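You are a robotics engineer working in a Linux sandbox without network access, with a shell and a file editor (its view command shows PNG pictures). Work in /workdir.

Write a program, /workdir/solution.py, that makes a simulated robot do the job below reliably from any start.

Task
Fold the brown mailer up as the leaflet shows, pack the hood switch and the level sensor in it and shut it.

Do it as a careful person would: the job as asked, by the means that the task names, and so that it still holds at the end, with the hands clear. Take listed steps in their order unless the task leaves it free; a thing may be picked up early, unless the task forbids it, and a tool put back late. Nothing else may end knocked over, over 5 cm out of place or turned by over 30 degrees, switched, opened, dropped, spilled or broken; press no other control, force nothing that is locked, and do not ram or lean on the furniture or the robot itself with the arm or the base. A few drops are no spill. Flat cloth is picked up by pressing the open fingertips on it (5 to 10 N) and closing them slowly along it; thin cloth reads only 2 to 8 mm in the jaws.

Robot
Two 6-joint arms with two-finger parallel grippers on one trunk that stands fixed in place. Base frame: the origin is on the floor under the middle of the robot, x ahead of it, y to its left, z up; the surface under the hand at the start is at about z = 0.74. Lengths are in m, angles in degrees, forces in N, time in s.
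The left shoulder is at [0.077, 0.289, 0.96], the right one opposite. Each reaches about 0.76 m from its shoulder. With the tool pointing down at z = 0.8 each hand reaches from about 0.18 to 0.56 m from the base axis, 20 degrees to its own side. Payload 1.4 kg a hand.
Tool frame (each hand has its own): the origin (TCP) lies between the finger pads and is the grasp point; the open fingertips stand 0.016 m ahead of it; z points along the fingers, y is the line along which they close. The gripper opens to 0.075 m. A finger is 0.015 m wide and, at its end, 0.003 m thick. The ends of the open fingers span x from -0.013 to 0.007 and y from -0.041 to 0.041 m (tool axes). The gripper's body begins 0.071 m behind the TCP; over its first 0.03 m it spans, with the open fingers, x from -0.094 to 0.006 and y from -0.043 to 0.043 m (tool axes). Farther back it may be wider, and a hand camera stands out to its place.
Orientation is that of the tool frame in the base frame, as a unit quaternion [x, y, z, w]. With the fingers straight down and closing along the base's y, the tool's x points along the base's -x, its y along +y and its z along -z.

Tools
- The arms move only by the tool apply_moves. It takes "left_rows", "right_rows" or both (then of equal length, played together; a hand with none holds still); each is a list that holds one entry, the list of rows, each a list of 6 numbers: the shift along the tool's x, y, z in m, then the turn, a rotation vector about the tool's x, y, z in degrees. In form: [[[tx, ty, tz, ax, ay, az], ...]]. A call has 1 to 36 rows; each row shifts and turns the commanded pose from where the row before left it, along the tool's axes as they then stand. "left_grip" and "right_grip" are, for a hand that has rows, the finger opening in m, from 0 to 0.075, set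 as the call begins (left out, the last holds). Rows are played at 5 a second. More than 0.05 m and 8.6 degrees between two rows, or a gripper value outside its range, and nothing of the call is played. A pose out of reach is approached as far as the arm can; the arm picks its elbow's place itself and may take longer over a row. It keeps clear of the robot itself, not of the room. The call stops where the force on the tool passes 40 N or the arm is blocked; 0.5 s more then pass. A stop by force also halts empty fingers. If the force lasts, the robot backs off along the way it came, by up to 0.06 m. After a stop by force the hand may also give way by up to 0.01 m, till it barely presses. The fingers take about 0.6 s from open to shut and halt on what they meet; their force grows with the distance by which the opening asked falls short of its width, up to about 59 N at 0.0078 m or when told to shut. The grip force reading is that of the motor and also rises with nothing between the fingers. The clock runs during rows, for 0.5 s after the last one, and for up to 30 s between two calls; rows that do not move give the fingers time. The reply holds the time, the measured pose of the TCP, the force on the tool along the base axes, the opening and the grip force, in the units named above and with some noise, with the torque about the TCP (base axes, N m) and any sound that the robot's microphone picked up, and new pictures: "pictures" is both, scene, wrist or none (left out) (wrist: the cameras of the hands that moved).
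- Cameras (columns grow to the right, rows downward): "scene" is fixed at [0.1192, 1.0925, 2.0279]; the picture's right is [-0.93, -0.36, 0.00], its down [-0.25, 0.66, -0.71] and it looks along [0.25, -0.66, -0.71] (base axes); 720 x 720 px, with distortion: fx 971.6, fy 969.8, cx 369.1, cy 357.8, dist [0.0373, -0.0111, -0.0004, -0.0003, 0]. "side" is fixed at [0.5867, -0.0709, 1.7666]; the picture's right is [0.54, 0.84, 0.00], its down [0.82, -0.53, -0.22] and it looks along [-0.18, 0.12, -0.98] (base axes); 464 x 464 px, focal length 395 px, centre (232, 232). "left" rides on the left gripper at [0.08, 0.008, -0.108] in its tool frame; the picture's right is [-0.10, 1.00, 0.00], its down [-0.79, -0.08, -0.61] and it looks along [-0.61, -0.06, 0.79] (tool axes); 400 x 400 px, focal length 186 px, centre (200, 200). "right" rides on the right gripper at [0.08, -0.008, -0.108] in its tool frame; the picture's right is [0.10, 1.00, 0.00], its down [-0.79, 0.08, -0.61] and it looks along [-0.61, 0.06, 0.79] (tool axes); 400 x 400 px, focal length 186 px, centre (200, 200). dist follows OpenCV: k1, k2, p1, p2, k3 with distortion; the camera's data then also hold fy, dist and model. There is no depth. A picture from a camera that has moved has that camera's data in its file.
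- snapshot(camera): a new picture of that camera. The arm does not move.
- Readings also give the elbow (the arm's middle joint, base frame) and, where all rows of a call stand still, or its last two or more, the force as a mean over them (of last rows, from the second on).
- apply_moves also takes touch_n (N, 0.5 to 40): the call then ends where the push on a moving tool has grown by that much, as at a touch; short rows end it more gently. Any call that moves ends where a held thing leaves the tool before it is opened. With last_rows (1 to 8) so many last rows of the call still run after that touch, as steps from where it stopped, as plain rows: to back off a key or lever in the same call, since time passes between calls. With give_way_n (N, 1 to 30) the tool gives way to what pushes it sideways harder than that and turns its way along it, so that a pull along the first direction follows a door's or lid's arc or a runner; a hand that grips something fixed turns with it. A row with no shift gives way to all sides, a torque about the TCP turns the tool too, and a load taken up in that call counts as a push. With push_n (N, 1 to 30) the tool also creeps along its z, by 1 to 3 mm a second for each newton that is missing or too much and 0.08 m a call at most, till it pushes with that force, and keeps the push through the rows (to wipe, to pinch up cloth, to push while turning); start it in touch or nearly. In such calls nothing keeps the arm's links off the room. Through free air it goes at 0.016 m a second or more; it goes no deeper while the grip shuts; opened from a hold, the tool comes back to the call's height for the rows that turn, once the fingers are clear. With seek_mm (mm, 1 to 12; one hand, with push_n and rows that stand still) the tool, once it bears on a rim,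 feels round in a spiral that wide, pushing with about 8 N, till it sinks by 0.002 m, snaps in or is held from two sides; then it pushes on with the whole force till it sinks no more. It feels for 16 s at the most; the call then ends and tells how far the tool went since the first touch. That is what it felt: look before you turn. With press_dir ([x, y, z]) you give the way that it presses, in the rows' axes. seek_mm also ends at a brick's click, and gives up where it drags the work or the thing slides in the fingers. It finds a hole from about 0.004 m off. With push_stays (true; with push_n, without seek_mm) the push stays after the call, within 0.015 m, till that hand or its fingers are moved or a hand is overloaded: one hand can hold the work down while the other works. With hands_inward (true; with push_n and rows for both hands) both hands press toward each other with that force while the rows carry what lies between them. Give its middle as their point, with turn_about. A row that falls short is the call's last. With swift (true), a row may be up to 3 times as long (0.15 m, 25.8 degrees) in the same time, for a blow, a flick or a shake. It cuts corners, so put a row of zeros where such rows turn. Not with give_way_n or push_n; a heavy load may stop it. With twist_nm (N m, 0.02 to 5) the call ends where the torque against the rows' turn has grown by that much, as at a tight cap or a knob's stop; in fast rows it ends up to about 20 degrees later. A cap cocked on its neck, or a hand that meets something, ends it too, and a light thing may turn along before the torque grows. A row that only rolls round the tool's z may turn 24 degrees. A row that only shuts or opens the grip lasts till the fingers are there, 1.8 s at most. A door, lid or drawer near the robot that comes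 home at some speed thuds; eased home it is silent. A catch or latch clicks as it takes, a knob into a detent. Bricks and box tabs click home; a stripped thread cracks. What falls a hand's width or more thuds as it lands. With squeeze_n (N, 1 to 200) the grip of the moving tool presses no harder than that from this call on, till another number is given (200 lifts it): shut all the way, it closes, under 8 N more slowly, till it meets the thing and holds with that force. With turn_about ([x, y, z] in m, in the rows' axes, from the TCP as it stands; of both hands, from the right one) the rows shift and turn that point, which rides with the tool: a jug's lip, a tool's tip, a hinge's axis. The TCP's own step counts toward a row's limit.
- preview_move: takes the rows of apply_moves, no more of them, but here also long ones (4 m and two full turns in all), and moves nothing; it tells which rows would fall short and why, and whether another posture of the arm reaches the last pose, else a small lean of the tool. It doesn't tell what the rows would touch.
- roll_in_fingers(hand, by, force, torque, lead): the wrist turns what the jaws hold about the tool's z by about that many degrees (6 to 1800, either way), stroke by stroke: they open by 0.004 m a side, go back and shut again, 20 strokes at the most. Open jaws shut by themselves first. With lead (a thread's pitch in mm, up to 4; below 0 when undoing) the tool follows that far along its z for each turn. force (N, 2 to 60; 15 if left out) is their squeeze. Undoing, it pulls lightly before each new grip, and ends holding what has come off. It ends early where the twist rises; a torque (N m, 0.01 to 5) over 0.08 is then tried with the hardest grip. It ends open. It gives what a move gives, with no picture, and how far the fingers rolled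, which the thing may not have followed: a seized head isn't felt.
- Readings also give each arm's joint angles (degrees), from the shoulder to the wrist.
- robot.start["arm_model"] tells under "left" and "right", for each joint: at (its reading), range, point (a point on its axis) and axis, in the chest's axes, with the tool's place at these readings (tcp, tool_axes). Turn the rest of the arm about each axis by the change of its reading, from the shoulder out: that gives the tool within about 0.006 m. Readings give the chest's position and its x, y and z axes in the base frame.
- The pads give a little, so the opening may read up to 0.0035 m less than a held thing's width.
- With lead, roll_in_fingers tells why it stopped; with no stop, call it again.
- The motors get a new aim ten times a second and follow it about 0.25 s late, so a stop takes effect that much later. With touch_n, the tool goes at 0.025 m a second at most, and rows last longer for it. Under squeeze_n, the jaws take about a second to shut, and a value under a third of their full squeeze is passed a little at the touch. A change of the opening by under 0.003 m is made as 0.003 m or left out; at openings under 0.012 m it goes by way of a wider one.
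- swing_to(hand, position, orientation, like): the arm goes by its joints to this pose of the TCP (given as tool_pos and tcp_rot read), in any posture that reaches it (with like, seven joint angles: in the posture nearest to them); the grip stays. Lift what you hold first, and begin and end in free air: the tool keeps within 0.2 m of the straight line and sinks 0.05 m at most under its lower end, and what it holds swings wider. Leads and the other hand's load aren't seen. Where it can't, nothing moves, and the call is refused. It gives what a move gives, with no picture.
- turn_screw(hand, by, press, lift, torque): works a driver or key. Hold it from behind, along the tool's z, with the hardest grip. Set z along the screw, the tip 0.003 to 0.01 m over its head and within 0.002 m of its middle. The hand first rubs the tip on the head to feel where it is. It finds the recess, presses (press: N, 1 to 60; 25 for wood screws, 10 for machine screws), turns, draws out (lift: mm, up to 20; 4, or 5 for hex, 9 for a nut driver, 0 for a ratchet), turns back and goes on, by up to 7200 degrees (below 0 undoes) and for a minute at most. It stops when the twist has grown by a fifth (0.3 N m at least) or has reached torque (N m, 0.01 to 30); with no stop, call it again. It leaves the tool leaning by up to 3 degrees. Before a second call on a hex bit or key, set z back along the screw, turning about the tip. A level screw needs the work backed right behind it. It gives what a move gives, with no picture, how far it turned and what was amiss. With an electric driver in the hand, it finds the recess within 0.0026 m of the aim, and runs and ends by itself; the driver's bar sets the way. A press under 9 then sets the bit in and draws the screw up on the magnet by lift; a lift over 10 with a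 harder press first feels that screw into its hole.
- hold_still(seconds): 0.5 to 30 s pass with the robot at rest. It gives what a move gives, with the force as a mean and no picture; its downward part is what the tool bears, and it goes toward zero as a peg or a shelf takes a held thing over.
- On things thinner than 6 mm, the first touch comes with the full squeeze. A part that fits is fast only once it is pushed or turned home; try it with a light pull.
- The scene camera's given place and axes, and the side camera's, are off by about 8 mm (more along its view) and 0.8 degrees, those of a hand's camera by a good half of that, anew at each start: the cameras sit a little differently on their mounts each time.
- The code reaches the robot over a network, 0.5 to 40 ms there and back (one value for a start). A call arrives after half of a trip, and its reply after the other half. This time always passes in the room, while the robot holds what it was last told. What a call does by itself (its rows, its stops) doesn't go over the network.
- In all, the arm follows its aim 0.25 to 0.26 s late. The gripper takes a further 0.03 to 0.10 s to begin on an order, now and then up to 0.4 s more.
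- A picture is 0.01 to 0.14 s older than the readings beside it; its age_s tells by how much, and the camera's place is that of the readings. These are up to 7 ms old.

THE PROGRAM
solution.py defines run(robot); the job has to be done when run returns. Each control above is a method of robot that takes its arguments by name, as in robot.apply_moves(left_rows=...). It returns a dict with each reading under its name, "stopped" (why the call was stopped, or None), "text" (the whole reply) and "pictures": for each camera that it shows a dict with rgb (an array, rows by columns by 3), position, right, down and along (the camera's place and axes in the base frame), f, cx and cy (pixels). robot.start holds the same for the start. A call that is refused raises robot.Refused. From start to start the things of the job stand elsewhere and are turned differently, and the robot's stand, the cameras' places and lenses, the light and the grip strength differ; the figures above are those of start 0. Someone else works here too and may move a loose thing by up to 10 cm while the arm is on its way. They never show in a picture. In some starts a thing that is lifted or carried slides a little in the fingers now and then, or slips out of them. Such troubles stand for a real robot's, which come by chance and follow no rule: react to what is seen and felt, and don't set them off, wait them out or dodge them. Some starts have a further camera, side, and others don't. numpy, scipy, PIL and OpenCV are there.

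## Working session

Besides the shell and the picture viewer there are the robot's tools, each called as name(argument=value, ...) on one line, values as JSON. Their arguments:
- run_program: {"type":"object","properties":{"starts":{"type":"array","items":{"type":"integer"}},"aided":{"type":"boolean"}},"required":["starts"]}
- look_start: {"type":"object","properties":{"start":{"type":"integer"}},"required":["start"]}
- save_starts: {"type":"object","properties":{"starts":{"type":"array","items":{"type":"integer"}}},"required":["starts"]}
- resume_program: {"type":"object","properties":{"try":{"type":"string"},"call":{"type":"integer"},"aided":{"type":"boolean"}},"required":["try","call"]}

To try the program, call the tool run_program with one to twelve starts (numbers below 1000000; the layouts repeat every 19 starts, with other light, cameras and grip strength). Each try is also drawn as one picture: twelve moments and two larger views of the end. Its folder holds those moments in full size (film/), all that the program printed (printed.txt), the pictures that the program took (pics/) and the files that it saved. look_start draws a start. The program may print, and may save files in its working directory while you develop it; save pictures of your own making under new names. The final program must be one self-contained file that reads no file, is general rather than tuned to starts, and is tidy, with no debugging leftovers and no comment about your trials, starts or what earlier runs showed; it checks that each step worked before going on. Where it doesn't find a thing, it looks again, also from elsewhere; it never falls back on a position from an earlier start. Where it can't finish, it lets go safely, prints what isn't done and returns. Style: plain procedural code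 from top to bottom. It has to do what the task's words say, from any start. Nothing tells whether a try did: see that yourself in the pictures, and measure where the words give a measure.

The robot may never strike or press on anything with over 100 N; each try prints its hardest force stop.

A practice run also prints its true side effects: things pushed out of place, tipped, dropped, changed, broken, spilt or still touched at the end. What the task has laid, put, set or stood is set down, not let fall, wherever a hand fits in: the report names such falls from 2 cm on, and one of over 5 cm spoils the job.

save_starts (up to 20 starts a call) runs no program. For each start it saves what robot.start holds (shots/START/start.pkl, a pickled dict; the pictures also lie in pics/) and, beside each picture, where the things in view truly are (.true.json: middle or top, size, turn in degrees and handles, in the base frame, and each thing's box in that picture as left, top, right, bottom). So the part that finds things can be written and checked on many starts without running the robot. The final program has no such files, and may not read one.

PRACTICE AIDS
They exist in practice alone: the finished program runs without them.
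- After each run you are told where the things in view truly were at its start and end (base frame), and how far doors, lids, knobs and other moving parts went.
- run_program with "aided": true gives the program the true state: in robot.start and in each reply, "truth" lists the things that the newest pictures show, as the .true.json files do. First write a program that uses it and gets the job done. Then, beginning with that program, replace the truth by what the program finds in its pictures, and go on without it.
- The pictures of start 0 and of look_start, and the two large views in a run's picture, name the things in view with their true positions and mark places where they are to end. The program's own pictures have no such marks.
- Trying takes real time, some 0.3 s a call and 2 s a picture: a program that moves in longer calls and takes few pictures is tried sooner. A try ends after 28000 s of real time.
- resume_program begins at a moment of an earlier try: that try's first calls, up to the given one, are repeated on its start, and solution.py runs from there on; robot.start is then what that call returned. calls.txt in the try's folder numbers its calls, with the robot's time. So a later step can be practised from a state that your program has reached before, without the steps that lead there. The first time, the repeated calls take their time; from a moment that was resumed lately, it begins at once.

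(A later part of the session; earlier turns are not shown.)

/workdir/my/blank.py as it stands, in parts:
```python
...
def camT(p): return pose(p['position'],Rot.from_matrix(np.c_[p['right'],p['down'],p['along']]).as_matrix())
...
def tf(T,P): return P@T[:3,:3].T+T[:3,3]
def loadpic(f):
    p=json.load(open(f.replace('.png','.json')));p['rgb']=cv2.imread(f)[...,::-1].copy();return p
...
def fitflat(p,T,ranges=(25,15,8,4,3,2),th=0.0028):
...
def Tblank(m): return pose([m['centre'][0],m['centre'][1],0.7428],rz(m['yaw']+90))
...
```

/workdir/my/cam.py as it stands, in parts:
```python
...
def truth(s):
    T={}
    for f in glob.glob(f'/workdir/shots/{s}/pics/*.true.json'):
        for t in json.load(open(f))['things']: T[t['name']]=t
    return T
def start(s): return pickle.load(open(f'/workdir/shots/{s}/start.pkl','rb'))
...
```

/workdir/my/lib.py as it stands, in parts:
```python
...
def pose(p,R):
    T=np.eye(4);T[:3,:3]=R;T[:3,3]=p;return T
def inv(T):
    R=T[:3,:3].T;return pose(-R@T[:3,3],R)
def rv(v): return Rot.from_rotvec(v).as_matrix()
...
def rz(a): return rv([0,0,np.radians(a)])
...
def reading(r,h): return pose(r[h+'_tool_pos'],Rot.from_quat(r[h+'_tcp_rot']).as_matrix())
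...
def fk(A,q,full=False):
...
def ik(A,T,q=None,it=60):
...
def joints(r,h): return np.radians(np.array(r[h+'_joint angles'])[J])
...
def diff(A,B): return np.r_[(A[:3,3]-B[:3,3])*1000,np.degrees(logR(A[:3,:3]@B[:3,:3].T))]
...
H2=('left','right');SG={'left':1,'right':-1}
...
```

run_program(starts=[13,0,4], aided=true)

```text
start 13: the program ran to its end; ended at 117 s after 72 calls; force stops 0; side effects: none; picture: runs/005_start13/film.png
truly, at the start (base frame, m): brown mailer middle [0.34, -0.037, 0.741], turned -93.0 degrees; hood switch middle [0.396, 0.359, 0.748], turned -58.0 degrees; brown mailer inside top [0.344, -0.037, 0.743], turned -93.0 degrees; level sensor middle [0.442, -0.24, 0.748], turned -94.0 degrees; brown mailer right wall top middle [0.332, -0.184, 0.741], turned to -0.0 degrees (shut 90.0, open 0.0); brown mailer right outer wall middle [0.334, -0.153, 0.741], turned to -0.0 degrees (shut 90.0, open 0.0); brown mailer right inner wall middle [0.331, -0.214, 0.741], turned to -0.0 degrees (shut 90.0, open 0.0); brown mailer right back ear middle [0.409, -0.147, 0.741], turned to 0.0 degrees (shut 90.0, open 0.0); brown mailer right front ear middle [0.259, -0.139, 0.741], turned to -0.0 degrees (shut 90.0, open 0.0); brown mailer right lid wing middle [0.486, -0.142, 0.741], turned to 0.0 degrees (shut 90.0, open 0.0); brown mailer back wall middle [0.417, -0.041, 0.741], turned to -0.0 degrees (shut 90.0, open 0.0); brown mailer left front ear middle [0.271, 0.073, 0.741], turned to -0.0 degrees (shut 90.0, open 0.0); brown mailer front wall middle [0.264, -0.033, 0.741], turned to 0.0 degrees (shut 90.0, open 0.0); brown mailer left outer wall middle [0.346, 0.079, 0.741], turned to -0.0 degrees (shut 90.0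, open 0.0); brown mailer left wall top middle [0.348, 0.11, 0.741], turned to -0.0 degrees (shut 90.0, open 0.0); brown mailer left inner wall middle [0.349, 0.139, 0.741], turned to -0.0 degrees (shut 90.0, open 0.0)
truly, at the end (base frame, m): brown mailer middle [0.34, -0.037, 0.741], turned -93.0 degrees; hood switch middle [0.396, 0.359, 0.748], turned -58.0 degrees; brown mailer inside top [0.344, -0.037, 0.743], turned -93.0 degrees; level sensor middle [0.442, -0.24, 0.748], turned -94.0 degrees; brown mailer right inner wall middle [0.331, -0.214, 0.741], turned to -0.0 degrees (shut 90.0, open 0.0); brown mailer right wall top middle [0.332, -0.184, 0.741], turned to -0.0 degrees (shut 90.0, open 0.0); brown mailer right outer wall middle [0.334, -0.153, 0.741], turned to -0.0 degrees (shut 90.0, open 0.0); brown mailer right front ear middle [0.259, -0.139, 0.741], turned to -0.0 degrees (shut 90.0, open 0.0); brown mailer left inner wall middle [0.349, 0.139, 0.741], turned to -0.0 degrees (shut 90.0, open 0.0); brown mailer right back ear middle [0.409, -0.147, 0.741], turned to 0.0 degrees (shut 90.0, open 0.0); brown mailer left wall top middle [0.348, 0.11, 0.741], turned to -0.0 degrees (shut 90.0, open 0.0); brown mailer left outer wall middle [0.346, 0.079, 0.741], turned to -0.0 degrees (shut 90.0, open 0.0); brown mailer right lid wing middle [0.486, -0.142, 0.741], turned to 0.0 degrees (shut 90.0, open 0.0); brown mailer left front ear middle [0.271, 0.073, 0.741], turned to -0.0 degrees (shut 90.0, open 0.0); brown mailer left back ear middle [0.421, 0.065, 0.741], turned to 0.0 degrees (shut 90.0, open 0.0); brown mailer front wall middle [0.264, -0.033, 0.741], turned to 0.0 degrees (shut 90.0, open 0.0)
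truly, parts that move: brown mailer right wall top turns from 90 (shut) to 0 (open) degrees: -0 at the start, -0 to -0 on the way, -0 at the end; brown mailer right outer wall turns from 90 (shut) to 0 (open) degrees: -0 at the start, -0 to -0 on the way, -0 at the end; brown mailer right inner wall turns from 90 (shut) to 0 (open) degrees: -0 at the start, -0 to -0 on the way, -0 at the end; brown mailer right back ear turns from 90 (shut) to 0 (open) degrees: 0 at the start, 0 to 0 on the way, 0 at the end; brown mailer right front ear turns from 90 (shut) to 0 (open) degrees: -0 at the start, -0 to -0 on the way, -0 at the end; brown mailer right lid wing turns from 90 (shut) to 0 (open) degrees: 0 at the start, 0 to 0 on the way, 0 at the end; brown mailer back wall turns from 90 (shut) to 0 (open) degrees: -0 at the start, -0 to -0 on the way, -0 at the end; brown mailer left front ear turns from 90 (shut) to 0 (open) degrees: -0 at the start, -0 to -0 on the way, -0 at the end
l [-1.1 -0.6 -0.4 -0.1  0.1 -0. ] [ 1.4  0.9 -0.1 -0.  -0.1  0. ]
l [ 0.1  0.6 -0.4 -0.1 -0.  -0. ] [ 0.1  0.6 -0.4 -0.1 -0.  -0. ]
l [-0.1  0.1 -1.7 -0.1 -0.1  0.4] [-0.1  0.3 -0.4  0.1 -0.1 -0.1]
l [-1.2 -1.2  0.6 -0.1  0.  -0.1] [ 0.3 -0.5  0.1 -0.3  0.2  0. ]
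    [ 0.5 -0.5  1.8 -0.3 -0.3 -0. ]
    [-0.6  2.  -1.5  0.5  0.2  0.2]
l [ 0.4  1.4 -0.3 -0.2  0.   0.1] [-1.4 -0.   0.2  0.1  0.1  0.1]
l [ 0.8  1.2  0.5  0.3  0.  -0.2] [-1.2 -0.9 -1.   0.  -0.  -0.1]
l [1.1 1.8 1.7 0.  0.  0.7] [-0.4 -1.  -0.1 -0.1 -0.  -0.1]
l [-0.8 -2.5 -1.3 -0.2 -0.2 -0.5] [ 2.5 -0.3  2.5 -0.2 -0.3  0.3]
    [ 0.9  0.  -1.   0.2  0.1  0.1]
    [-1.  -0.5 -0.5  0.1 -0.  -0.3]
l [ 3.1  0.9 -1.3  0.1 -0.1  0.7] [-0.5 -0.2 -1.4  0.1  0.2 -0.2]
l [-1.2  0.7 -2.5 -0.   0.1 -0.5] [ 0.9  1.5 -0.2  0.2 -0.   0.1]
l [ 0.2 -1.1  0.3  0.  -0.1  0.2] [ 1.5  0.7 -1.  -0.1 -0.1 -0. ]
l [ 0.2 -0.   1.4 -0.  -0.2 -0. ] [-0.4 -0.5 -1.2 -0.2  0.  -0.1]
    [-1.  -1.3  0.7  0.1 -0.2  0.1]
    [-2.3 -0.2 -1.8  0.4  0.4  0. ]
l [-0.6 -0.1  0.1 -0.1  0.1  0.3] [ 0.5  0.1 -0.4  0.  -0.1 -0.1]
l [ 1.7  0.2  0.5  0.3 -0.  -0.2] [ 0.8 -1.7  1.5 -0.1  0.   0.1]
r [-0.7  3.5  2.8  0.2 -0.1  0.2] [ 0.9  0.6  2.   0.1 -0.2  0.4]
r [ 1.2 -2.7 -1.  -0.1 -0.3 -0.5] [-0.8 -1.1 -0.2 -0.   0.   0.2]
r [ 0.4 -0.1 -0.7 -0.2  0.1  0.2] [ 0.5  0.3 -1.2 -0.2  0.1 -0.2]
r [-0.4 -0.6 -1.8  0.1  0.2 -0. ] [ 0.4 -0.2 -0.7 -0.   0.2  0. ]
    [ 0.4 -0.2 -0.3 -0.2  0.2  0. ]
    [-1.3 -2.8 -1.7 -0.7  0.3 -0.3]
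r [ 2.5  0.8  0.2  0.1 -0.5 -0.4] [ 0.   0.4  0.4  0.1 -0.1  0.1]
r [-1.2  2.9 -0.8  0.5 -0.1  0.5] [ 0.4  0.6  0.4  0.1 -0.  -0.1]
r [ 0.7  0.4  1.8  0.3  0.2 -0.1] [-0.6  1.1 -0.5  0.2  0.1 -0. ]
r [ 1.4 -0.6 -1.3  0.1 -0.2 -0.5] [-1.  -0.2 -1.8 -0.4  0.   0.2]
    [-1.2 -2.6 -1.8 -0.5  0.3 -0. ]
    [-1.5 -1.2 -2.1 -0.2  0.  -0.2]
r [ 0.1  1.7  0.6  0.3  0.2 -0. ] [ 0.4  1.1  0.3  0.3 -0.2 -0.3]
r [ 0.2 -2.1 -2.5 -0.5  0.2 -0.7] [-1.5 -0.  -1.4 -0.4  0.2  0.4]
r [ 0.5  0.5 -0.2  0.2  0.   0.3] [-0.2  0.1  0.1  0.1  0.1  0. ]
r [ 0.6 -0.9  1.  -0.3 -0.2 -0.6] [-0.   0.2  0.6 -0.2 -0.   0. ]
    [-0.7  0.3  0.6  0.1  0.   0.1]
    [-0.7 -1.2 -1.8 -0.  -0.3 -0. ]
r [-1.6  1.5  0.8  0.4  0.4  0.2] [ 1.9  0.8  1.1  0.3 -0.1 -0.3]
r [-0.4 -2.8 -2.  -0.5  0.3 -0.2] [ 0.4  0.7 -0.3 -0.   0.1 -0.1]

start 0: the program ran to its end; ended at 116 s after 72 calls; force stops 0; side effects: none; picture: runs/005_start0/film.png
truly, at the start (base frame, m): brown mailer middle [0.441, -0.029, 0.741], turned -88.0 degrees; hood switch middle [0.491, 0.303, 0.748], turned -63.0 degrees; brown mailer inside top [0.445, -0.029, 0.743], turned -88.0 degrees; level sensor middle [0.547, -0.329, 0.748], turned -83.0 degrees; brown mailer left front ear middle [0.363, 0.074, 0.741], turned to -0.0 degrees (shut 90.0, open 0.0); brown mailer right front ear middle [0.37, -0.138, 0.741], turned to -0.0 degrees (shut 90.0, open 0.0); brown mailer left outer wall middle [0.438, 0.087, 0.741], turned to -0.0 degrees (shut 90.0, open 0.0); brown mailer front wall middle [0.365, -0.032, 0.741], turned to 0.0 degrees (shut 90.0, open 0.0); brown mailer left wall top middle [0.437, 0.118, 0.741], turned to -0.0 degrees (shut 90.0, open 0.0); brown mailer left inner wall middle [0.436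, 0.148, 0.741], turned to -0.0 degrees (shut 90.0, open 0.0); brown mailer right outer wall middle [0.445, -0.145, 0.741], turned to -0.0 degrees (shut 90.0, open 0.0); brown mailer right wall top middle [0.446, -0.176, 0.741], turned to -0.0 degrees (shut 90.0, open 0.0); brown mailer right inner wall middle [0.447, -0.206, 0.741], turned to -0.0 degrees (shut 90.0, open 0.0); brown mailer left back ear middle [0.513, 0.079, 0.741], turned to 0.0 degrees (shut 90.0, open 0.0); brown mailer right back ear middle [0.52, -0.133, 0.741], turned to 0.0 degrees (shut 90.0, open 0.0); brown mailer back wall middle [0.518, -0.027, 0.741], turned to -0.0 degrees (shut 90.0, open 0.0)
truly, at the end (base frame, m): brown mailer middle [0.441, -0.029, 0.741], turned -88.0 degrees; hood switch middle [0.491, 0.303, 0.748], turned -63.0 degrees; brown mailer inside top [0.445, -0.029, 0.743], turned -88.0 degrees; level sensor middle [0.547, -0.329, 0.748], turned -83.0 degrees; brown mailer right inner wall middle [0.447, -0.206, 0.741], turned to -0.0 degrees (shut 90.0, open 0.0); brown mailer right front ear middle [0.37, -0.138, 0.741], turned to -0.0 degrees (shut 90.0, open 0.0); brown mailer right wall top middle [0.446, -0.176, 0.741], turned to -0.0 degrees (shut 90.0, open 0.0); brown mailer left inner wall middle [0.436, 0.148, 0.741], turned to -0.0 degrees (shut 90.0, open 0.0); brown mailer right outer wall middle [0.445, -0.145, 0.741], turned to -0.0 degrees (shut 90.0, open 0.0); brown mailer left wall top middle [0.437, 0.118, 0.741], turned to -0.0 degrees (shut 90.0, open 0.0); brown mailer left front ear middle [0.363, 0.074, 0.741], turned to -0.0 degrees (shut 90.0, open 0.0); brown mailer left outer wall middle [0.438, 0.087, 0.741], turned to -0.0 degrees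 (shut 90.0, open 0.0); brown mailer right back ear middle [0.52, -0.133, 0.741], turned to 0.0 degrees (shut 90.0, open 0.0); brown mailer front wall middle [0.365, -0.032, 0.741], turned to 0.0 degrees (shut 90.0, open 0.0); brown mailer left back ear middle [0.513, 0.079, 0.741], turned to 0.0 degrees (shut 90.0, open 0.0); brown mailer right lid wing middle [0.596, -0.121, 0.741], turned to 0.0 degrees (shut 90.0, open 0.0)
truly, parts that move: brown mailer left front ear turns from 90 (shut) to 0 (open) degrees: -0 at the start, -0 to -0 on the way, -0 at the end; brown mailer right front ear turns from 90 (shut) to 0 (open) degrees: -0 at the start, -0 to -0 on the way, -0 at the end; brown mailer left outer wall turns from 90 (shut) to 0 (open) degrees: -0 at the start, -0 to -0 on the way, -0 at the end; brown mailer front wall turns from 90 (shut) to 0 (open) degrees: 0 at the start, 0 to 0 on the way, 0 at the end; brown mailer left wall top turns from 90 (shut) to 0 (open) degrees: -0 at the start, -0 to -0 on the way, -0 at the end; brown mailer left inner wall turns from 90 (shut) to 0 (open) degrees: -0 at the start, -0 to -0 on the way, -0 at the end; brown mailer right outer wall turns from 90 (shut) to 0 (open) degrees: -0 at the start, -0 to -0 on the way, -0 at the end; brown mailer right wall top turns from 90 (shut) to 0 (open) degrees: -0 at the start, -0 to -0 on the way, -0 at the end
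l [-1.6 -1.4 -1.  -0.1  0.3 -0.1] [ 2.6  0.5  0.4 -0.1 -0.3  0. ]
l [-0.1  0.8  0.6  0.1 -0.   0.3] [-0.5 -0.3  0.2 -0.1  0.2 -0.1]
l [-0.4 -1.4  0.1 -0.2  0.3 -0.1] [ 1.1 -0.6  0.2  0.1 -0.2 -0.1]
l [-0.1 -2.7 -1.  -0.1 -0.1 -0.3] [ 0.4  1.4 -1.1  0.2 -0.1  0.4]
    [ 1.5 -0.7 -2.9 -0.1 -0.  -0.1]
    [-0.7 -2.2 -0.4 -0.   0.1 -0.3]
l [-1.1 -1.   0.6  0.  -0.1 -0.1] [-1.5 -1.7 -0.3  0.   0.2 -0.4]
l [-0.9 -2.3  0.1  0.   0.1 -0.1] [-1.1 -1.4 -0.6  0.  -0.  -0.1]
l [-0.9  0.3  0.  -0.2 -0.2  0.3] [-0.9 -0.2  0.  -0.   0.2 -0.3]
l [-2.6 -1.3  1.4 -0.2  0.4  0.2] [-0.5 -1.3  1.1  0.1 -0.2 -0. ]
    [ 1.3 -2.7  4.2 -0.5 -0.9 -0. ]
    [-1.1  2.3 -2.8  0.3  0.7  0.1]
l [-0.5 -1.4 -0.8  0.2 -0.1  0. ] [-0.9  1.6 -0.   0.1  0.4  0.3]
l [-0.9  1.2 -0.7  0.4  0.4  0.1] [-0.  -0.2 -0.3  0.1 -0.1 -0.3]
l [-0.5 -0.8 -0.2  0.2  0.2 -0.2] [-0.2 -1.2 -0.   0.1  0.2 -0.1]
l [ 1.5 -6.   3.  -0.9 -1.  -0.5] [-4.6  3.2 -8.5  1.3  1.4  0. ]
IK left 0.0019 [38. 75.  6. 87. 85. 21.]
IK left 0.0083 [38. 74.  6. 87. 85. 21.]
    [-5.9  2.2  8.4 -1.2 -1.1  0.1]
    [-2.3  1.6 -0.3  0.3  0.2  0.2]
l [-0.9 -0.1  0.3 -0.1  0.3  0.2] [ 1.4 -0.3  0.4 -0.1 -0.4 -0.3]
l [-0.3  1.2  2.1 -0.  -0.1 -0.1] [-1.6 -0.9  1.  -0.1  0.1 -0. ]
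r [-1.   0.9 -1.5  0.   0.   0. ] [-0.4 -1.6 -1.5 -0.1  0.2 -0.2]
r [-0.6  0.6 -1.1  0.1  0.3 -0.3] [ 0.2 -0.7 -1.2 -0.2 -0.1  0. ]
r [-0.2  5.1  2.6  0.3 -0.3  0.5] [ 1.4  2.2  3.3  0.2 -0.5 -0.1]
r [-2.  -0.3 -1.5 -0.4  0.1 -0.2] [-1.3  1.1  0.1 -0.1  0.   0.2]
    [-0.2  0.3  0.5  0.2 -0.5  0.1]
    [-3.6 -0.6 -1.  -0.1  0.9  0. ]
r [-2.1  0.9  1.   0.1  0.3  0.2] [ 1.1 -1.4  1.1 -0.2 -0.1 -0.1]
r [-0.3  0.1 -0.3  0.2  0.1 -0.2] [ 0.2 -0.4 -0.5 -0.2 -0.1  0.1]
r [ 0.6 -1.1 -0.4 -0.   0.  -0.5] [-0.9  0.6  0.1  0.2  0.   0.1]
r [-0.7  0.6 -1.  -0.1 -0.1  0.2] [-1.5  0.4 -0.4  0.2  0.3 -0.1]
    [ 0.7  1.9  1.3 -0.1 -0.2  0.1]
    [-0.7  0.1 -1.5 -0.2  0.4  0. ]
r [-1.7  0.1 -0.6 -0.3  0.4  0.1] [ 1.1 -1.9 -0.1 -0.  -0.2 -0.2]
r [-0.6  0.5  1.1  0.1 -0.1 -0.4] [ 0.3 -1.3  1.  -0.1  0.  -0.1]
r [-0.9 -0.8  1.6  0.1 -0.1  0.2] [-1.7  1.1  1.2 -0.2  0.1  0.1]
r [-1.3  2.2 -0.1 -0.2  0.1  0.9] [ 0.6 -0.3 -0.5 -0.  -0.2 -0. ]
    [ 0.1  0.3  0.4  0.1 -0.   0. ]
    [-1.2 -1.9 -1.7 -0.4  0.4  0.1]
r [-0.5 -1.7 -2.1 -0.3  0.4  0.2] [ 0.5  1.2  0.8 -0.1 -0.5  0.2]
r [-1.2  0.1  0.3 -0.1  0.  -0.1] [ 0.5 -1.7 -0.  -0.1  0.   0. ]

start 4: the program ran to its end; ended at 115 s after 72 calls; force stops 0; side effects: none; picture: runs/005_start4/film.png
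truly, at the start (base frame, m): brown mailer middle [0.389, -0.049, 0.741], turned -107.0 degrees; hood switch middle [0.437, 0.308, 0.748], turned -85.0 degrees; brown mailer inside top [0.393, -0.05, 0.743], turned -107.0 degrees; level sensor middle [0.439, -0.324, 0.748], turned -68.0 degrees; brown mailer right wall top middle [0.347, -0.19, 0.741], turned to -0.0 degrees (shut 90.0, open 0.0); brown mailer right outer wall middle [0.356, -0.16, 0.741], turned to -0.0 degrees (shut 90.0, open 0.0); brown mailer right inner wall middle [0.339, -0.219, 0.741], turned to -0.0 degrees (shut 90.0, open 0.0); brown mailer left front ear middle [0.348, 0.074, 0.741], turned to -0.0 degrees (shut 90.0, open 0.0); brown mailer right back ear middle [0.431, -0.172, 0.741], turned to 0.0 degrees (shut 90.0, open 0.0); brown mailer right front ear middle [0.287, -0.129, 0.741], turned to -0.0 degrees (shut 90.0, open 0.0); brown mailer left outer wall middle [0.423, 0.062, 0.741], turned to -0.0 degrees (shut 90.0, open 0.0); brown mailer left wall top middle [0.431, 0.091, 0.741], turned to -0.0 degrees (shut 90.0, open 0.0); brown mailer left inner wall middle [0.44, 0.12, 0.741], turned to -0.0 degrees (shut 90.0, open 0.0); brown mailer front wall middle [0.316, -0.027, 0.741], turned to 0.0 degrees (shut 90.0, open 0.0); brown mailer right lid wing middle [0.507, -0.185, 0.741], turned to 0.0 degrees (shut 90.0, open 0.0); brown mailer back wall middle [0.463, -0.071, 0.741], turned to -0.0 degrees (shut 90.0, open 0.0)
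truly, at the end (base frame, m): brown mailer middle [0.389, -0.049, 0.741], turned -107.0 degrees; hood switch middle [0.437, 0.308, 0.748], turned -85.0 degrees; brown mailer inside top [0.393, -0.05, 0.743], turned -107.0 degrees; level sensor middle [0.439, -0.324, 0.748], turned -68.0 degrees; brown mailer right inner wall middle [0.339, -0.219, 0.741], turned to -0.0 degrees (shut 90.0, open 0.0); brown mailer right wall top middle [0.347, -0.19, 0.741], turned to -0.0 degrees (shut 90.0, open 0.0); brown mailer right outer wall middle [0.356, -0.16, 0.741], turned to -0.0 degrees (shut 90.0, open 0.0); brown mailer right back ear middle [0.431, -0.172, 0.741], turned to 0.0 degrees (shut 90.0, open 0.0); brown mailer right front ear middle [0.287, -0.129, 0.741], turned to -0.0 degrees (shut 90.0, open 0.0); brown mailer right lid wing middle [0.507, -0.185, 0.741], turned to 0.0 degrees (shut 90.0, open 0.0); brown mailer left inner wall middle [0.44, 0.12, 0.741], turned to -0.0 degrees (shut 90.0, open 0.0); brown mailer left front ear middle [0.348, 0.074, 0.741], turned to -0.0 degrees (shut 90.0, open 0.0); brown mailer left wall top middle [0.431, 0.091, 0.741], turned to -0.0 degrees (shut 90.0, open 0.0); brown mailer left outer wall middle [0.423, 0.062, 0.741], turned to -0.0 degrees (shut 90.0, open 0.0); brown mailer back wall middle [0.463, -0.071, 0.741], turned to -0.0 degrees (shut 90.0, open 0.0); brown mailer front wall middle [0.316, -0.027, 0.741], turned to 0.0 degrees (shut 90.0, open 0.0)
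truly, parts that move: brown mailer right wall top turns from 90 (shut) to 0 (open) degrees: -0 at the start, -0 to -0 on the way, -0 at the end; brown mailer right outer wall turns from 90 (shut) to 0 (open) degrees: -0 at the start, -0 to -0 on the way, -0 at the end; brown mailer right inner wall turns from 90 (shut) to 0 (open) degrees: -0 at the start, -0 to -0 on the way, -0 at the end; brown mailer left front ear turns from 90 (shut) to 0 (open) degrees: -0 at the start, -0 to -0 on the way, -0 at the end; brown mailer right back ear turns from 90 (shut) to 0 (open) degrees: 0 at the start, 0 to 0 on the way, 0 at the end; brown mailer right front ear turns from 90 (shut) to 0 (open) degrees: -0 at the start, -0 to -0 on the way, -0 at the end; brown mailer left outer wall turns from 90 (shut) to 0 (open) degrees: -0 at the start, -0 to -0 on the way, -0 at the end; brown mailer left wall top turns from 90 (shut) to 0 (open) degrees: -0 at the start, -0 to -0 on the way, -0 at the end
l [-0.  -1.1 -0.2 -0.3 -0.1  0.3] [ 0.3  0.   0.4  0.1 -0.  -0.2]
l [ 0.5  0.8  0.4  0.1 -0.1 -0.3] [ 0.9  0.3  0.5  0.  -0.   0.1]
l [-2.4 -0.1 -1.9  0.1  0.2  0.2] [-2.5  0.2 -2.   0.2  0.4 -0.1]
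l [ 0.5 -2.   0.6 -0.5  0.  -0.4] [ 0.6 -1.2  0.9 -0.3 -0.2 -0.2]
    [ 1.8 -1.3  5.3 -0.5 -0.4  0.3]
    [ 0.1 -0.7 -2.   0.2  0.1 -0. ]
l [-1.2 -0.3 -1.8  0.1  0.1  0.3] [-1.1 -0.6 -1.8  0.2  0.1 -0.1]
l [-1.6  0.7 -1.   0.3  0.2 -0.3] [ 0.7  0.8 -0.   0.1  0.1  0.2]
l [-2.2 -1.6  0.6 -0.1 -0.1  0.3] [-1.7 -0.8  0.7 -0.1  0.1 -0.2]
l [-3.1 -0.4  0.4  0.1  0.1  0.1] [-1.3 -1.8 -0.4 -0.1 -0.1 -0.2]
    [-0.7  0.2  1.5  0.  -0.   0.3]
    [-1.   0.5 -0.1  0.2  0.2 -0. ]
l [ 1.4  0.   0.3  0.1 -0.2 -0. ] [ 1.3 -0.7  2.  -0.4 -0.  -0. ]
l [-1.2  0.2 -1.5  0.3  0.5  0.1] [-0.4  0.7 -2.3  0.3  0.2 -0.2]
l [-0.9 -1.2 -0.5  0.3 -0.1 -0.3] [-3.   0.4 -3.9  0.5  0.3  0.1]
l [ 1.3  0.5 -1.3  0.4  0.   0.5] [ 1.1  0.1 -1.1  0.1  0.   0.1]
    [-0.3  0.9 -0.1 -0.  -0.1  0.1]
    [-0.7 -1.  -1.4  0.1  0.2  0. ]
l [-1.8 -1.8  0.9 -0.  -0.2 -0.6] [-0.6 -0.   1.1  0.1  0.1  0.2]
l [ 0.3 -0.8 -0.5 -0.1  0.1  0.4] [-0.8  0.9 -1.1  0.3  0.2 -0.1]
r [-0.6  4.6 -1.   0.3  0.1  0.5] [-2.5 -2.1 -3.2 -0.6  0.5  0.3]
r [ 1.  -3.7 -0.1 -0.4 -0.2 -0.5] [ 0.1 -0.6  0.4 -0.1 -0.1 -0.1]
r [-0.8  0.5 -0.6  0.2  0.   0.3] [-0.5 -0.1 -1.3  0.1  0.1 -0.2]
r [-1.5  2.   0.1  0.4 -0.3  0.7] [ 0.5 -2.4  0.2 -0.2  0.2 -0.3]
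    [ 0.  -0.2 -0.5 -0.1 -0.1 -0.2]
    [ 0.4 -1.1 -0.1  0.2  0.1  0.1]
r [-1.   1.1 -0.   0.1  0.   0. ] [-0.3 -0.2 -0.  -0.1  0.   0.1]
r [-0.2  0.5  0.3 -0.2 -0.  -0.2] [ 0.9 -1.7 -0.7 -0.2 -0.2  0. ]
r [ 1.9 -2.5  1.6  0.2 -0.5 -0.7] [-0.5 -0.7  1.   0.1  0.2  0.2]
r [ 0.4  0.5  0.  -0.4 -0.2  0.2] [ 1.6 -0.7 -0.5 -0.2 -0.3  0. ]
    [ 0.2  0.6  0.8 -0.1 -0.3 -0.1]
    [-0.1  0.5  0.7 -0.   0.1  0. ]
r [-1.4  0.6  0.3  0.1  0.2  0.3] [ 1.  -1.3  0.1 -0.1  0.  -0.4]
r [ 0.2 -1.7 -1.2 -0.5  0.4 -0.5] [ 0.1  1.7 -1.3  0.   0.1  0.6]
r [-0.5  0.7 -0.6  0.3  0.  -0.2] [-0.9  0.1 -0.3  0.1  0.2  0.1]
r [ 0.3 -2.4  0.4 -0.3  0.  -0.1] [-0.4  0.5 -0.1 -0.1  0.   0.1]
    [ 0.7 -1.4 -1.7 -0.1  0.2 -0.2]
    [ 1.7 -1.3 -0.9 -0.2 -0.  -0.1]
r [-0.3  0.8 -2.1 -0.2  0.1  0.3] [ 0.6 -0.1 -0.5  0.2 -0.  -0.3]
r [-0.2  2.5  0.8  0.6  0.1  0.4] [-0.9 -1.6  0.  -0.2  0.3 -0.2]
```

```bash
cd /workdir; cat > my/an5.py <<'E'
from blank import *
import os
R={}
for s in (13,0,4):
    run=f'runs/005_start{s}';A,L=pickle.load(open(run+'/log.pkl','rb'));Tb=Tblank(truth(s)['brown mailer'])
    for h in H2:
        D=[];prev=None
        for n,c,r in L:
            q=joints(r,h)
            if h in r['pictures']:
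                p=r['pictures'][h];C=camT(p);T0=inv(C)@Tb
                T,k,e=fitflat(p,T0,(30,25,20,15,8,4,3,2,2))
                Ct=Tb@inv(T);X=inv(reading(r,h))@C;Tt=Ct@inv(X)
                qt=ik(A[h],Tt,q)[0];qc=ik(A[h],c[h],q)[0]
                if s==13: print(h[0],k,round(e,2),np.round(diff(Tt,reading(r,h)),1),'dq',np.round(np.degrees(qt-q),1),''.join('+' if x>0 else '-' for x in qc-q))
                D.append(dict(q=q,qc=qc,C=C,Ct=Ct,T=reading(r,h),k=k,e=e))
        R[s,h]=(A[h],D)
pickle.dump(R,open('my/cal.pkl','wb'))
E
python3 my/an5.py
```

```text
l 201 0.18 [-2.3  7.5  1.  -1.4  2.1  2.3] dq [-2.3 -0.6  0.7  0.7 -2.5  0.2] -+--+-
l 216 0.18 [-6.   6.5 -0.4 -1.9  1.8  1.9] dq [-1.2 -1.9  2.9 -0.9 -2.6  1.1] ++-+++
l 189 0.14 [-5.7  4.9 -2.6 -2.2  1.1  2.4] dq [-1.1 -1.9  3.  -1.5 -2.4  1.2] ---++-
l 221 0.12 [-4.  10.8 -3.8 -1.3  2.6  1.2] dq [-1.5 -1.9  3.1 -0.9 -2.8  0.9] --+---
l 224 0.15 [-2.  11.6 -3.6 -1.6  2.7  1.2] dq [-1.8 -1.9  3.1 -1.  -3.2  0.7] +-++++
l 217 0.15 [-4.3 12.3 -2.9 -1.3  2.7  1.2] dq [-1.5 -2.1  3.  -0.5 -2.8  0.8] -++---
l 240 0.15 [-4.3 10.  -1.6 -1.7  2.2  2. ] dq [-1.5 -2.1  3.2 -0.9 -2.6  1. ] ++-+++
l 186 0.17 [-5.6  5.4 -2.  -1.6  1.2  2.5] dq [-0.9 -1.7  3.2 -1.2 -2.1  1.5] +++--+
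l 294 0.15 [-4.9  7.9  1.3 -1.9  1.8  1.9] dq [-2.  -1.3  1.7  0.2 -2.3  0.9] +++---
l 227 0.16 [-7.7  6.4 -0.8 -1.2  2.3  1.7] dq [-0.9 -1.9  3.8 -1.2 -2.3  1.4] ---+++
l 229 0.16 [-3.8  6.7  2.4 -1.7  1.8  2.2] dq [-1.2 -2.3  3.6 -1.4 -2.3  1.5] ++-+++
l 233 0.15 [-6.1  9.6 -1.  -0.9  2.7  2. ] dq [-1.2 -1.7  3.3 -0.5 -2.3  1.2] +-+-++
l 278 0.15 [-4.   8.4  0.8 -1.4  2.1  2.2] dq [-1.8 -1.3  2.  -0.1 -2.1  0.9] +-++--
l 177 0.15 [-5.1  4.4 -0.2 -2.   1.2  2.3] dq [-1.  -2.7  4.8 -2.4 -2.4  1.2] ++-+++
l 218 0.18 [-5.7  8.6 -1.5 -1.1  2.3  1.8] dq [-1.2 -1.5  2.8 -0.7 -2.2  1.3] --+---
l 265 0.14 [-5.5  6.2  1.6 -1.6  1.8  1.9] dq [-1.6 -1.4  1.6  0.2 -2.2  0.7] -++---
l 264 0.18 [-4.8  7.   0.9 -1.8  2.   1.9] dq [-1.9 -1.3  1.7  0.1 -2.5  0.6] +--+++
l 253 0.13 [-6.6  7.1  1.6 -1.4  2.1  2. ] dq [-1.6 -1.5  1.8  0.4 -2.1  0.9] -++---
l 261 0.17 [-4.1  8.9 -2.5 -2.   2.3  1.4] dq [-1.9 -1.3  1.6  0.2 -2.9  0.7] --+---
l 224 0.19 [-3.   8.8  1.6 -0.9  2.2  2.3] dq [-1.8 -0.9  1.9  0.  -2.1  0.7] --+--+
r 230 0.15 [-1.1 -4.7  4.  -1.2 -1.1  1.2] dq [ 0.4 -1.3  0.9  0.3  1.2 -1.4] -++-+-
r 211 0.14 [ 4.1 -4.3  3.9 -0.8 -1.4  1.2] dq [-0.1 -0.8  0.3 -0.1  1.7 -1.1] ++-+--
r 227 0.11 [-1.  -6.2  0.9 -1.6 -1.   1. ] dq [ 0.2 -0.8  0.4  0.8  1.9 -1.2] +-+--+
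r 257 0.15 [-1.6 -5.6  1.9 -1.6 -0.8  0.6] dq [ 0.3 -0.8  0.6  0.7  1.4 -0.9] +--++-
r 260 0.13 [-2.2 -4.2  2.4 -1.6 -1.   0.8] dq [ 0.7 -1.   0.6  0.6  1.6 -0.8] ---+--
r 249 0.15 [-3.5 -5.8  2.6 -2.  -0.7  0.8] dq [ 0.8 -1.   0.7  1.1  1.8 -0.9] -++---
r 274 0.08 [-1.5 -4.8  2.3 -1.5 -1.   1. ] dq [ 0.2 -1.1  0.7  0.3  1.5 -1.3] --++--
r 207 0.12 [-1.3 -3.8  3.3 -1.2 -1.   1.6] dq [ 0.5 -0.9  0.5  0.5  1.3 -1.3] -+-+++
r 206 0.12 [-3.5 -3.7  3.1 -1.9 -0.3  0.8] dq [ 0.7 -0.4  0.   1.3  1.4 -0.5] +-+-++
r 192 0.1 [-0.4 -7.   2.  -1.6 -1.2  0.4] dq [ 0.  -1.   1.   0.1  1.4 -1.3] +--+--
r 199 0.1 [-0.2 -6.5  2.1 -1.5 -1.   0.7] dq [-0.1 -1.   0.9  0.2  1.1 -1.6] +-++++
r 194 0.08 [-2.5 -6.7  2.4 -1.8 -0.9  0.7] dq [ 0.2 -1.2  1.   0.7  1.3 -1.4] -++---
r 262 0.18 [-0.6 -2.8  4.6 -1.5 -0.4  1.3] dq [ 0.5 -0.4 -0.   1.1  1.2 -0.7] +-+-++
r 276 0.11 [ 1.2 -7.   2.7 -1.3 -1.   0.7] dq [-0.5 -0.9  0.5  0.3  1.3 -1.7] +--+--
r 151 0.12 [-2.  -0.3  4.5 -1.5 -0.3  1. ] dq [ 0.9 -0.2 -0.4  1.4  1.4 -0.1] ++-+++
r 153 0.08 [ 3.9 -5.2  1.7 -0.9 -1.6  1.2] dq [-0.2 -0.7  0.1  0.2  1.7 -1.5] ++-+--
r 161 0.09 [ 5.1 -5.5  1.6 -0.9 -1.8  1.2] dq [-0.3 -0.5 -0.   0.3  1.8 -1.6] ++-+-+
r 144 0.1 [ 2.1 -5.2  1.6 -1.  -1.   1.4] dq [-0.1 -0.4 -0.1  0.9  1.6 -1.5] ----+-
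r 215 0.15 [-0.8 -3.4  4.7 -1.3 -0.9  1.5] dq [ 0.6 -0.9  0.7  0.3  1.5 -1.2] ++-+++
r 214 0.11 [-3.3 -5.3  2.  -1.6 -0.3  1.2] dq [ 0.3 -0.7  0.5  0.9  1.4 -1.2] +----+
```

```bash
cd /workdir; cat > my/an6.py <<'E'
from blank import *
from scipy.optimize import least_squares
R=pickle.load(open('my/cal.pkl','rb'))
def lever(A,q):
    T,Jm,ps=fk(A,q,True);ax=Jm[3:].T;m=T[:3,3]-0.1*T[:3,2]-0.04*T[:3,0]
    lev=lambda j,p: ax[j]@np.cross(p-ps[j],[0,0,-1])
    return np.array([0,0.9*lev(1,ps[2])+0.8*lev(1,ps[3])+1.2*lev(1,m),0.8*lev(2,ps[3])+1.2*lev(2,m),lev(3,m),lev(4,m),lev(5,m+0.02*T[:3,0])])
for s in (13,0,4):
  for mode in ('off','off+dir','off+grav','all'):
    def res(x,full=False):
        out=[]
        B=pose([x[48],x[49],0],rz(x[50]));c=pose(truth0,np.eye(3));B=c@B@inv(c)
        for i,h in enumerate(H2):
            A,D=R[s,h];y=x[24*i:24*i+24]
            for d in D:
                if d['k']<120 or d['e']>.3: continue
                g=d.setdefault('g',lever(A,d['q']))
                dq=y[:6].copy()
                if mode in('off+dir','all'): dq+=y[12:18]*np.sign(d['qc']-d['q'])
                if mode in('off+grav','all'): dq+=y[18:24]*np.r_[0,g[1]-.7,g[2]-.45,np.tanh(g[3:]/0.01)]
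                T=fk(A,d['q']+np.radians(dq))@inv(fk(A,d['q']))@d['T']
                X=inv(d['T'])@d['C'];C=T@X@pose(y[6:9]/1000,rv(np.radians(y[9:12])))
                out.append(diff(C@inv(X),B@d['Ct']@inv(X)))
        out=np.array(out)
        if full: return out
        pr=np.r_[[2]*6,[4]*3,[.5]*3,[1]*6,[2]*6]
        return np.r_[(out/[.7,.7,.7,.2,.2,.2]).ravel(),x[:24]/pr,x[24:48]/pr,x[48:]/[.001,.001,.5]]
    truth0=truth(s)['brown mailer']['centre']
    f=least_squares(res,np.zeros(51),x_scale=np.r_[np.ones(48),.001,.001,1],max_nfev=6)
    print(s,mode,np.round(res(f.x,True).std(0),2))
    if mode=='all':
        for i in(0,1): print('   off',f.x[24*i:24*i+6].round(1),'cam',f.x[24*i+6:24*i+12].round(1),'dir',f.x[24*i+12:24*i+18].round(2),'grav',f.x[24*i+18:24*i+24].round(2))
E
time python3 my/an6.py
```

```text
13 off [1.01 0.88 0.75 0.23 0.22 0.19]
13 off+dir [0.72 0.63 0.58 0.16 0.17 0.13]
13 off+grav [0.93 0.84 0.63 0.19 0.17 0.17]
13 all [0.63 0.58 0.43 0.12 0.11 0.13]
   off [-0.9 -0.4  0.7  0.1 -2.2  1.7] cam [ 1.5 -3.3 -4.5 -0.3  0.  -0.2] dir [-0.15 -0.1   0.   -0.13 -0.14 -0.1 ] grav [ 0.    0.87  0.07  0.24  0.19 -0.01]
   off [ 0.2 -0.1  0.5 -0.2  1.2 -1.4] cam [ 0.5  1.1 -5.6  0.1 -0.1 -0.2] dir [-0.13 -0.03 -0.01 -0.15 -0.08 -0.08] grav [-0.   -0.3   0.7   0.14  0.13 -0.06]
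0 off [0.72 1.04 1.05 0.2  0.14 0.15]
0 off+dir [0.42 0.59 0.88 0.18 0.1  0.08]
0 off+grav [0.72 1.04 0.84 0.17 0.13 0.15]
0 all [0.44 0.55 0.61 0.16 0.08 0.08]
   off [ 1.  -0.9  1.1 -2.1  1.5  4.6] cam [-4.7  1.8  7.  -0.7 -0.  -0.2] dir [-0.17 -0.08 -0.05 -0.05 -0.09 -0.07] grav [ 0.    1.31 -1.25  0.1   0.12  0.11]
   off [-0.8  0.4 -0.5  0.4 -0.2 -2.3] cam [ 1.   2.8  4.2 -0.   0.2 -0.1] dir [-0.15 -0.1  -0.01 -0.08 -0.09 -0.09] grav [-0.    0.37 -0.55  0.37  0.    0.01]
4 off [1.07 1.09 1.04 0.22 0.16 0.19]
4 off+dir [0.72 0.74 0.7  0.17 0.15 0.12]
4 off+grav [0.91 1.15 0.99 0.21 0.12 0.17]
4 all [0.51 0.75 0.67 0.17 0.11 0.11]
   off [-0.3  0.7 -0.7  2.7  1.1 -0.3] cam [ -3.    1.9 -11.4  -0.    0.    0.2] dir [-0.18 -0.12  0.01 -0.09 -0.06 -0.08] grav [ 0.    0.23  0.2   0.22 -0.02  0.06]
   off [-0.9  0.2  0.3  2.1 -1.4 -1.7] cam [-0.5 -2.6  4.2 -0.2  0.4  0.2] dir [-0.14 -0.1  -0.03 -0.08 -0.15 -0.1 ] grav [ 0.   -0.38  2.14  0.15 -0.02 -0.21]
real	1m13.781s
user	1m20.004s
sys	0m0.051s
```

```bash
cd /workdir; cat >> my/blank.py <<'E'
def tip_px(grey,side):
    # apex of the dark finger on that side of the picture
    x0=125 if side<0 else 225;K=4
    g=cv2.resize(grey[140:215,x0:x0+55].astype(np.float32),None,fx=K,fy=K,interpolation=cv2.INTER_CUBIC)
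    dark=np.percentile(g,3);bright=np.median(g[:60])
    m=(g<(dark+bright)/2).astype(np.uint8)
    n,lab,st,_=cv2.connectedComponentsWithStats(m);k=1+np.argmax(st[1:,4]*(st[1:,1]+st[1:,3]==m.shape[0]))
    ys,xs=np.nonzero(lab==k);y0=ys.min();sel=ys<y0+5*K
    return np.array([x0+(xs[sel].mean()+.5)/K-.5,140+(ys[sel].mean()+.5)/K-.5-3]),bright/max(dark,1)
def ray(p,q): return np.array([(q[0]+.5-p['cx'])/p['f'],(q[1]+.5-p['cy'])/p['f'],1])
def tips_in_cam(p,grey,ydir,sep):
    a,b=[ray(p,tip_px(grey,s)[0]) for s in(-1,1)]
    t=np.linalg.lstsq(np.c_[-a,b],ydir*sep,rcond=None)[0]
    return (a*t[0]+b*t[1])/2,np.linalg.norm(b*t[1]-a*t[0]-ydir*sep)
E
cat > my/an7.py <<'E'
from blank import *
o=[]
for s in range(19):
    d=start(s)
    for h in H2:
        p=d['pictures'][h];X=inv(reading(d,h))@camT(p);g=p['rgb'].mean(2)
        c=min(tip_px(g,-1)[1],tip_px(g,1)[1])
        m,e=tips_in_cam(p,g,X[1,:3],0.079)
        if c>3 and e<0.003: o.append(tf(X,m)*1000)
print(np.round(o,1).T,np.mean(o,0),np.std(o,0),len(o))
print(X)
for s in (13,0,4):
    A,L=pickle.load(open(f'runs/005_start{s}/log.pkl','rb'))
    for h in H2:
        o=[]
        for n,c,r in L:
            if h in r['pictures']:
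                p=r['pictures'][h];X=inv(reading(r,h))@camT(p);m,e=tips_in_cam(p,p['rgb'].mean(2),X[1,:3],0.079);o.append(np.r_[tf(X,m),e]*1000)
        print(s,h,np.median(o,0),np.std(o,0))
for n in (25,26,27):
    g=loadpic('runs/003_start13/pics/0%d_left.png'%n)['rgb'].mean(2)
    for y in (184,188,192):
        r=g[y,130:270];m=r<70;print(n,y,130+np.nonzero(np.diff(m))[0])
ims=[cv2.resize(cv2.imread(f)[150:300,120:300],None,fx=5,fy=5,interpolation=cv2.INTER_CUBIC) for f in('shots/0/pics/000_left.png','shots/8/pics/000_right.png')]
cv2.imwrite('my/a.png',(255*(np.hstack(ims)/255.)**.6).astype('uint8'))
E
python3 my/an7.py
```

```text
[[13.6  8.2  5.8  9.3  5.7  1.4  7.3  8.4  1.2  5.5 -2.4 13.3 16.5  0.5  4.4  5.8  7.6 11.7  1.8  2.9  9.2  6.6  4.3  9.1  9.6  4.6  5.3 -0.1]
 [ 5.7 -1.3  1.6 -2.6 -3.5  1.9 -1.4  2.3  1.8 -1.8 -3.2  3.6  2.7 -3.1  4.7 -6.1  0.   1.5 -1.5  0.5 -0.3 -8.   4.2 -0.5  4.5  0.4 -3.6  0.5]
 [10.4 13.8 17.6 14.8 15.5 25.4 10.2 10.9 23.7 14.5 17.5 10.  10.2 18.8 22.4 18.  19.3  7.3 16.8 19.2 12.6 15.2 15.7  8.9 14.5 15.  19.4 20.9]] [ 6.3253 -0.0366 15.659 ] [4.339  3.2306 4.5238] 28
[[ 0.0973 -0.7864 -0.6101  0.0801]
 [ 0.9953  0.0748  0.0623 -0.0077]
 [-0.0034 -0.6132  0.7899 -0.1077]
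 [ 0.      0.      0.      1.    ]]
13 left [ 2.0759 -1.2253 16.651   0.666 ] [0.2615 0.1889 0.2877 0.2914]
13 right [ 3.0661  0.1911 18.9358  0.418 ] [ 7.9796  2.7557 10.1069  3.4162]
0 left [13.7499  5.7033 10.4785  0.1181] [3.2755 2.6522 7.6976 1.7102]
0 right [11.281  -1.367  12.7642  0.4527] [3.1756 1.0155 3.7379 2.624 ]
4 left [ 1.3759  2.0397 25.2598  0.1494] [0.1438 0.1852 0.2307 0.1363]
4 right [ 7.3437 -1.3416 10.1062  0.477 ] [9.0221 1.7876 6.086  9.2866]
25 184 [244 254]
25 188 [144 150 244 257]
25 192 [142 152 245 260]
26 184 [168 172 222 229]
26 188 [165 172 223 231]
26 192 [163 173 223 233]
27 184 [186 190 203 208]
27 188 [185 191 204 209]
27 192 [183 191 204 211]
```

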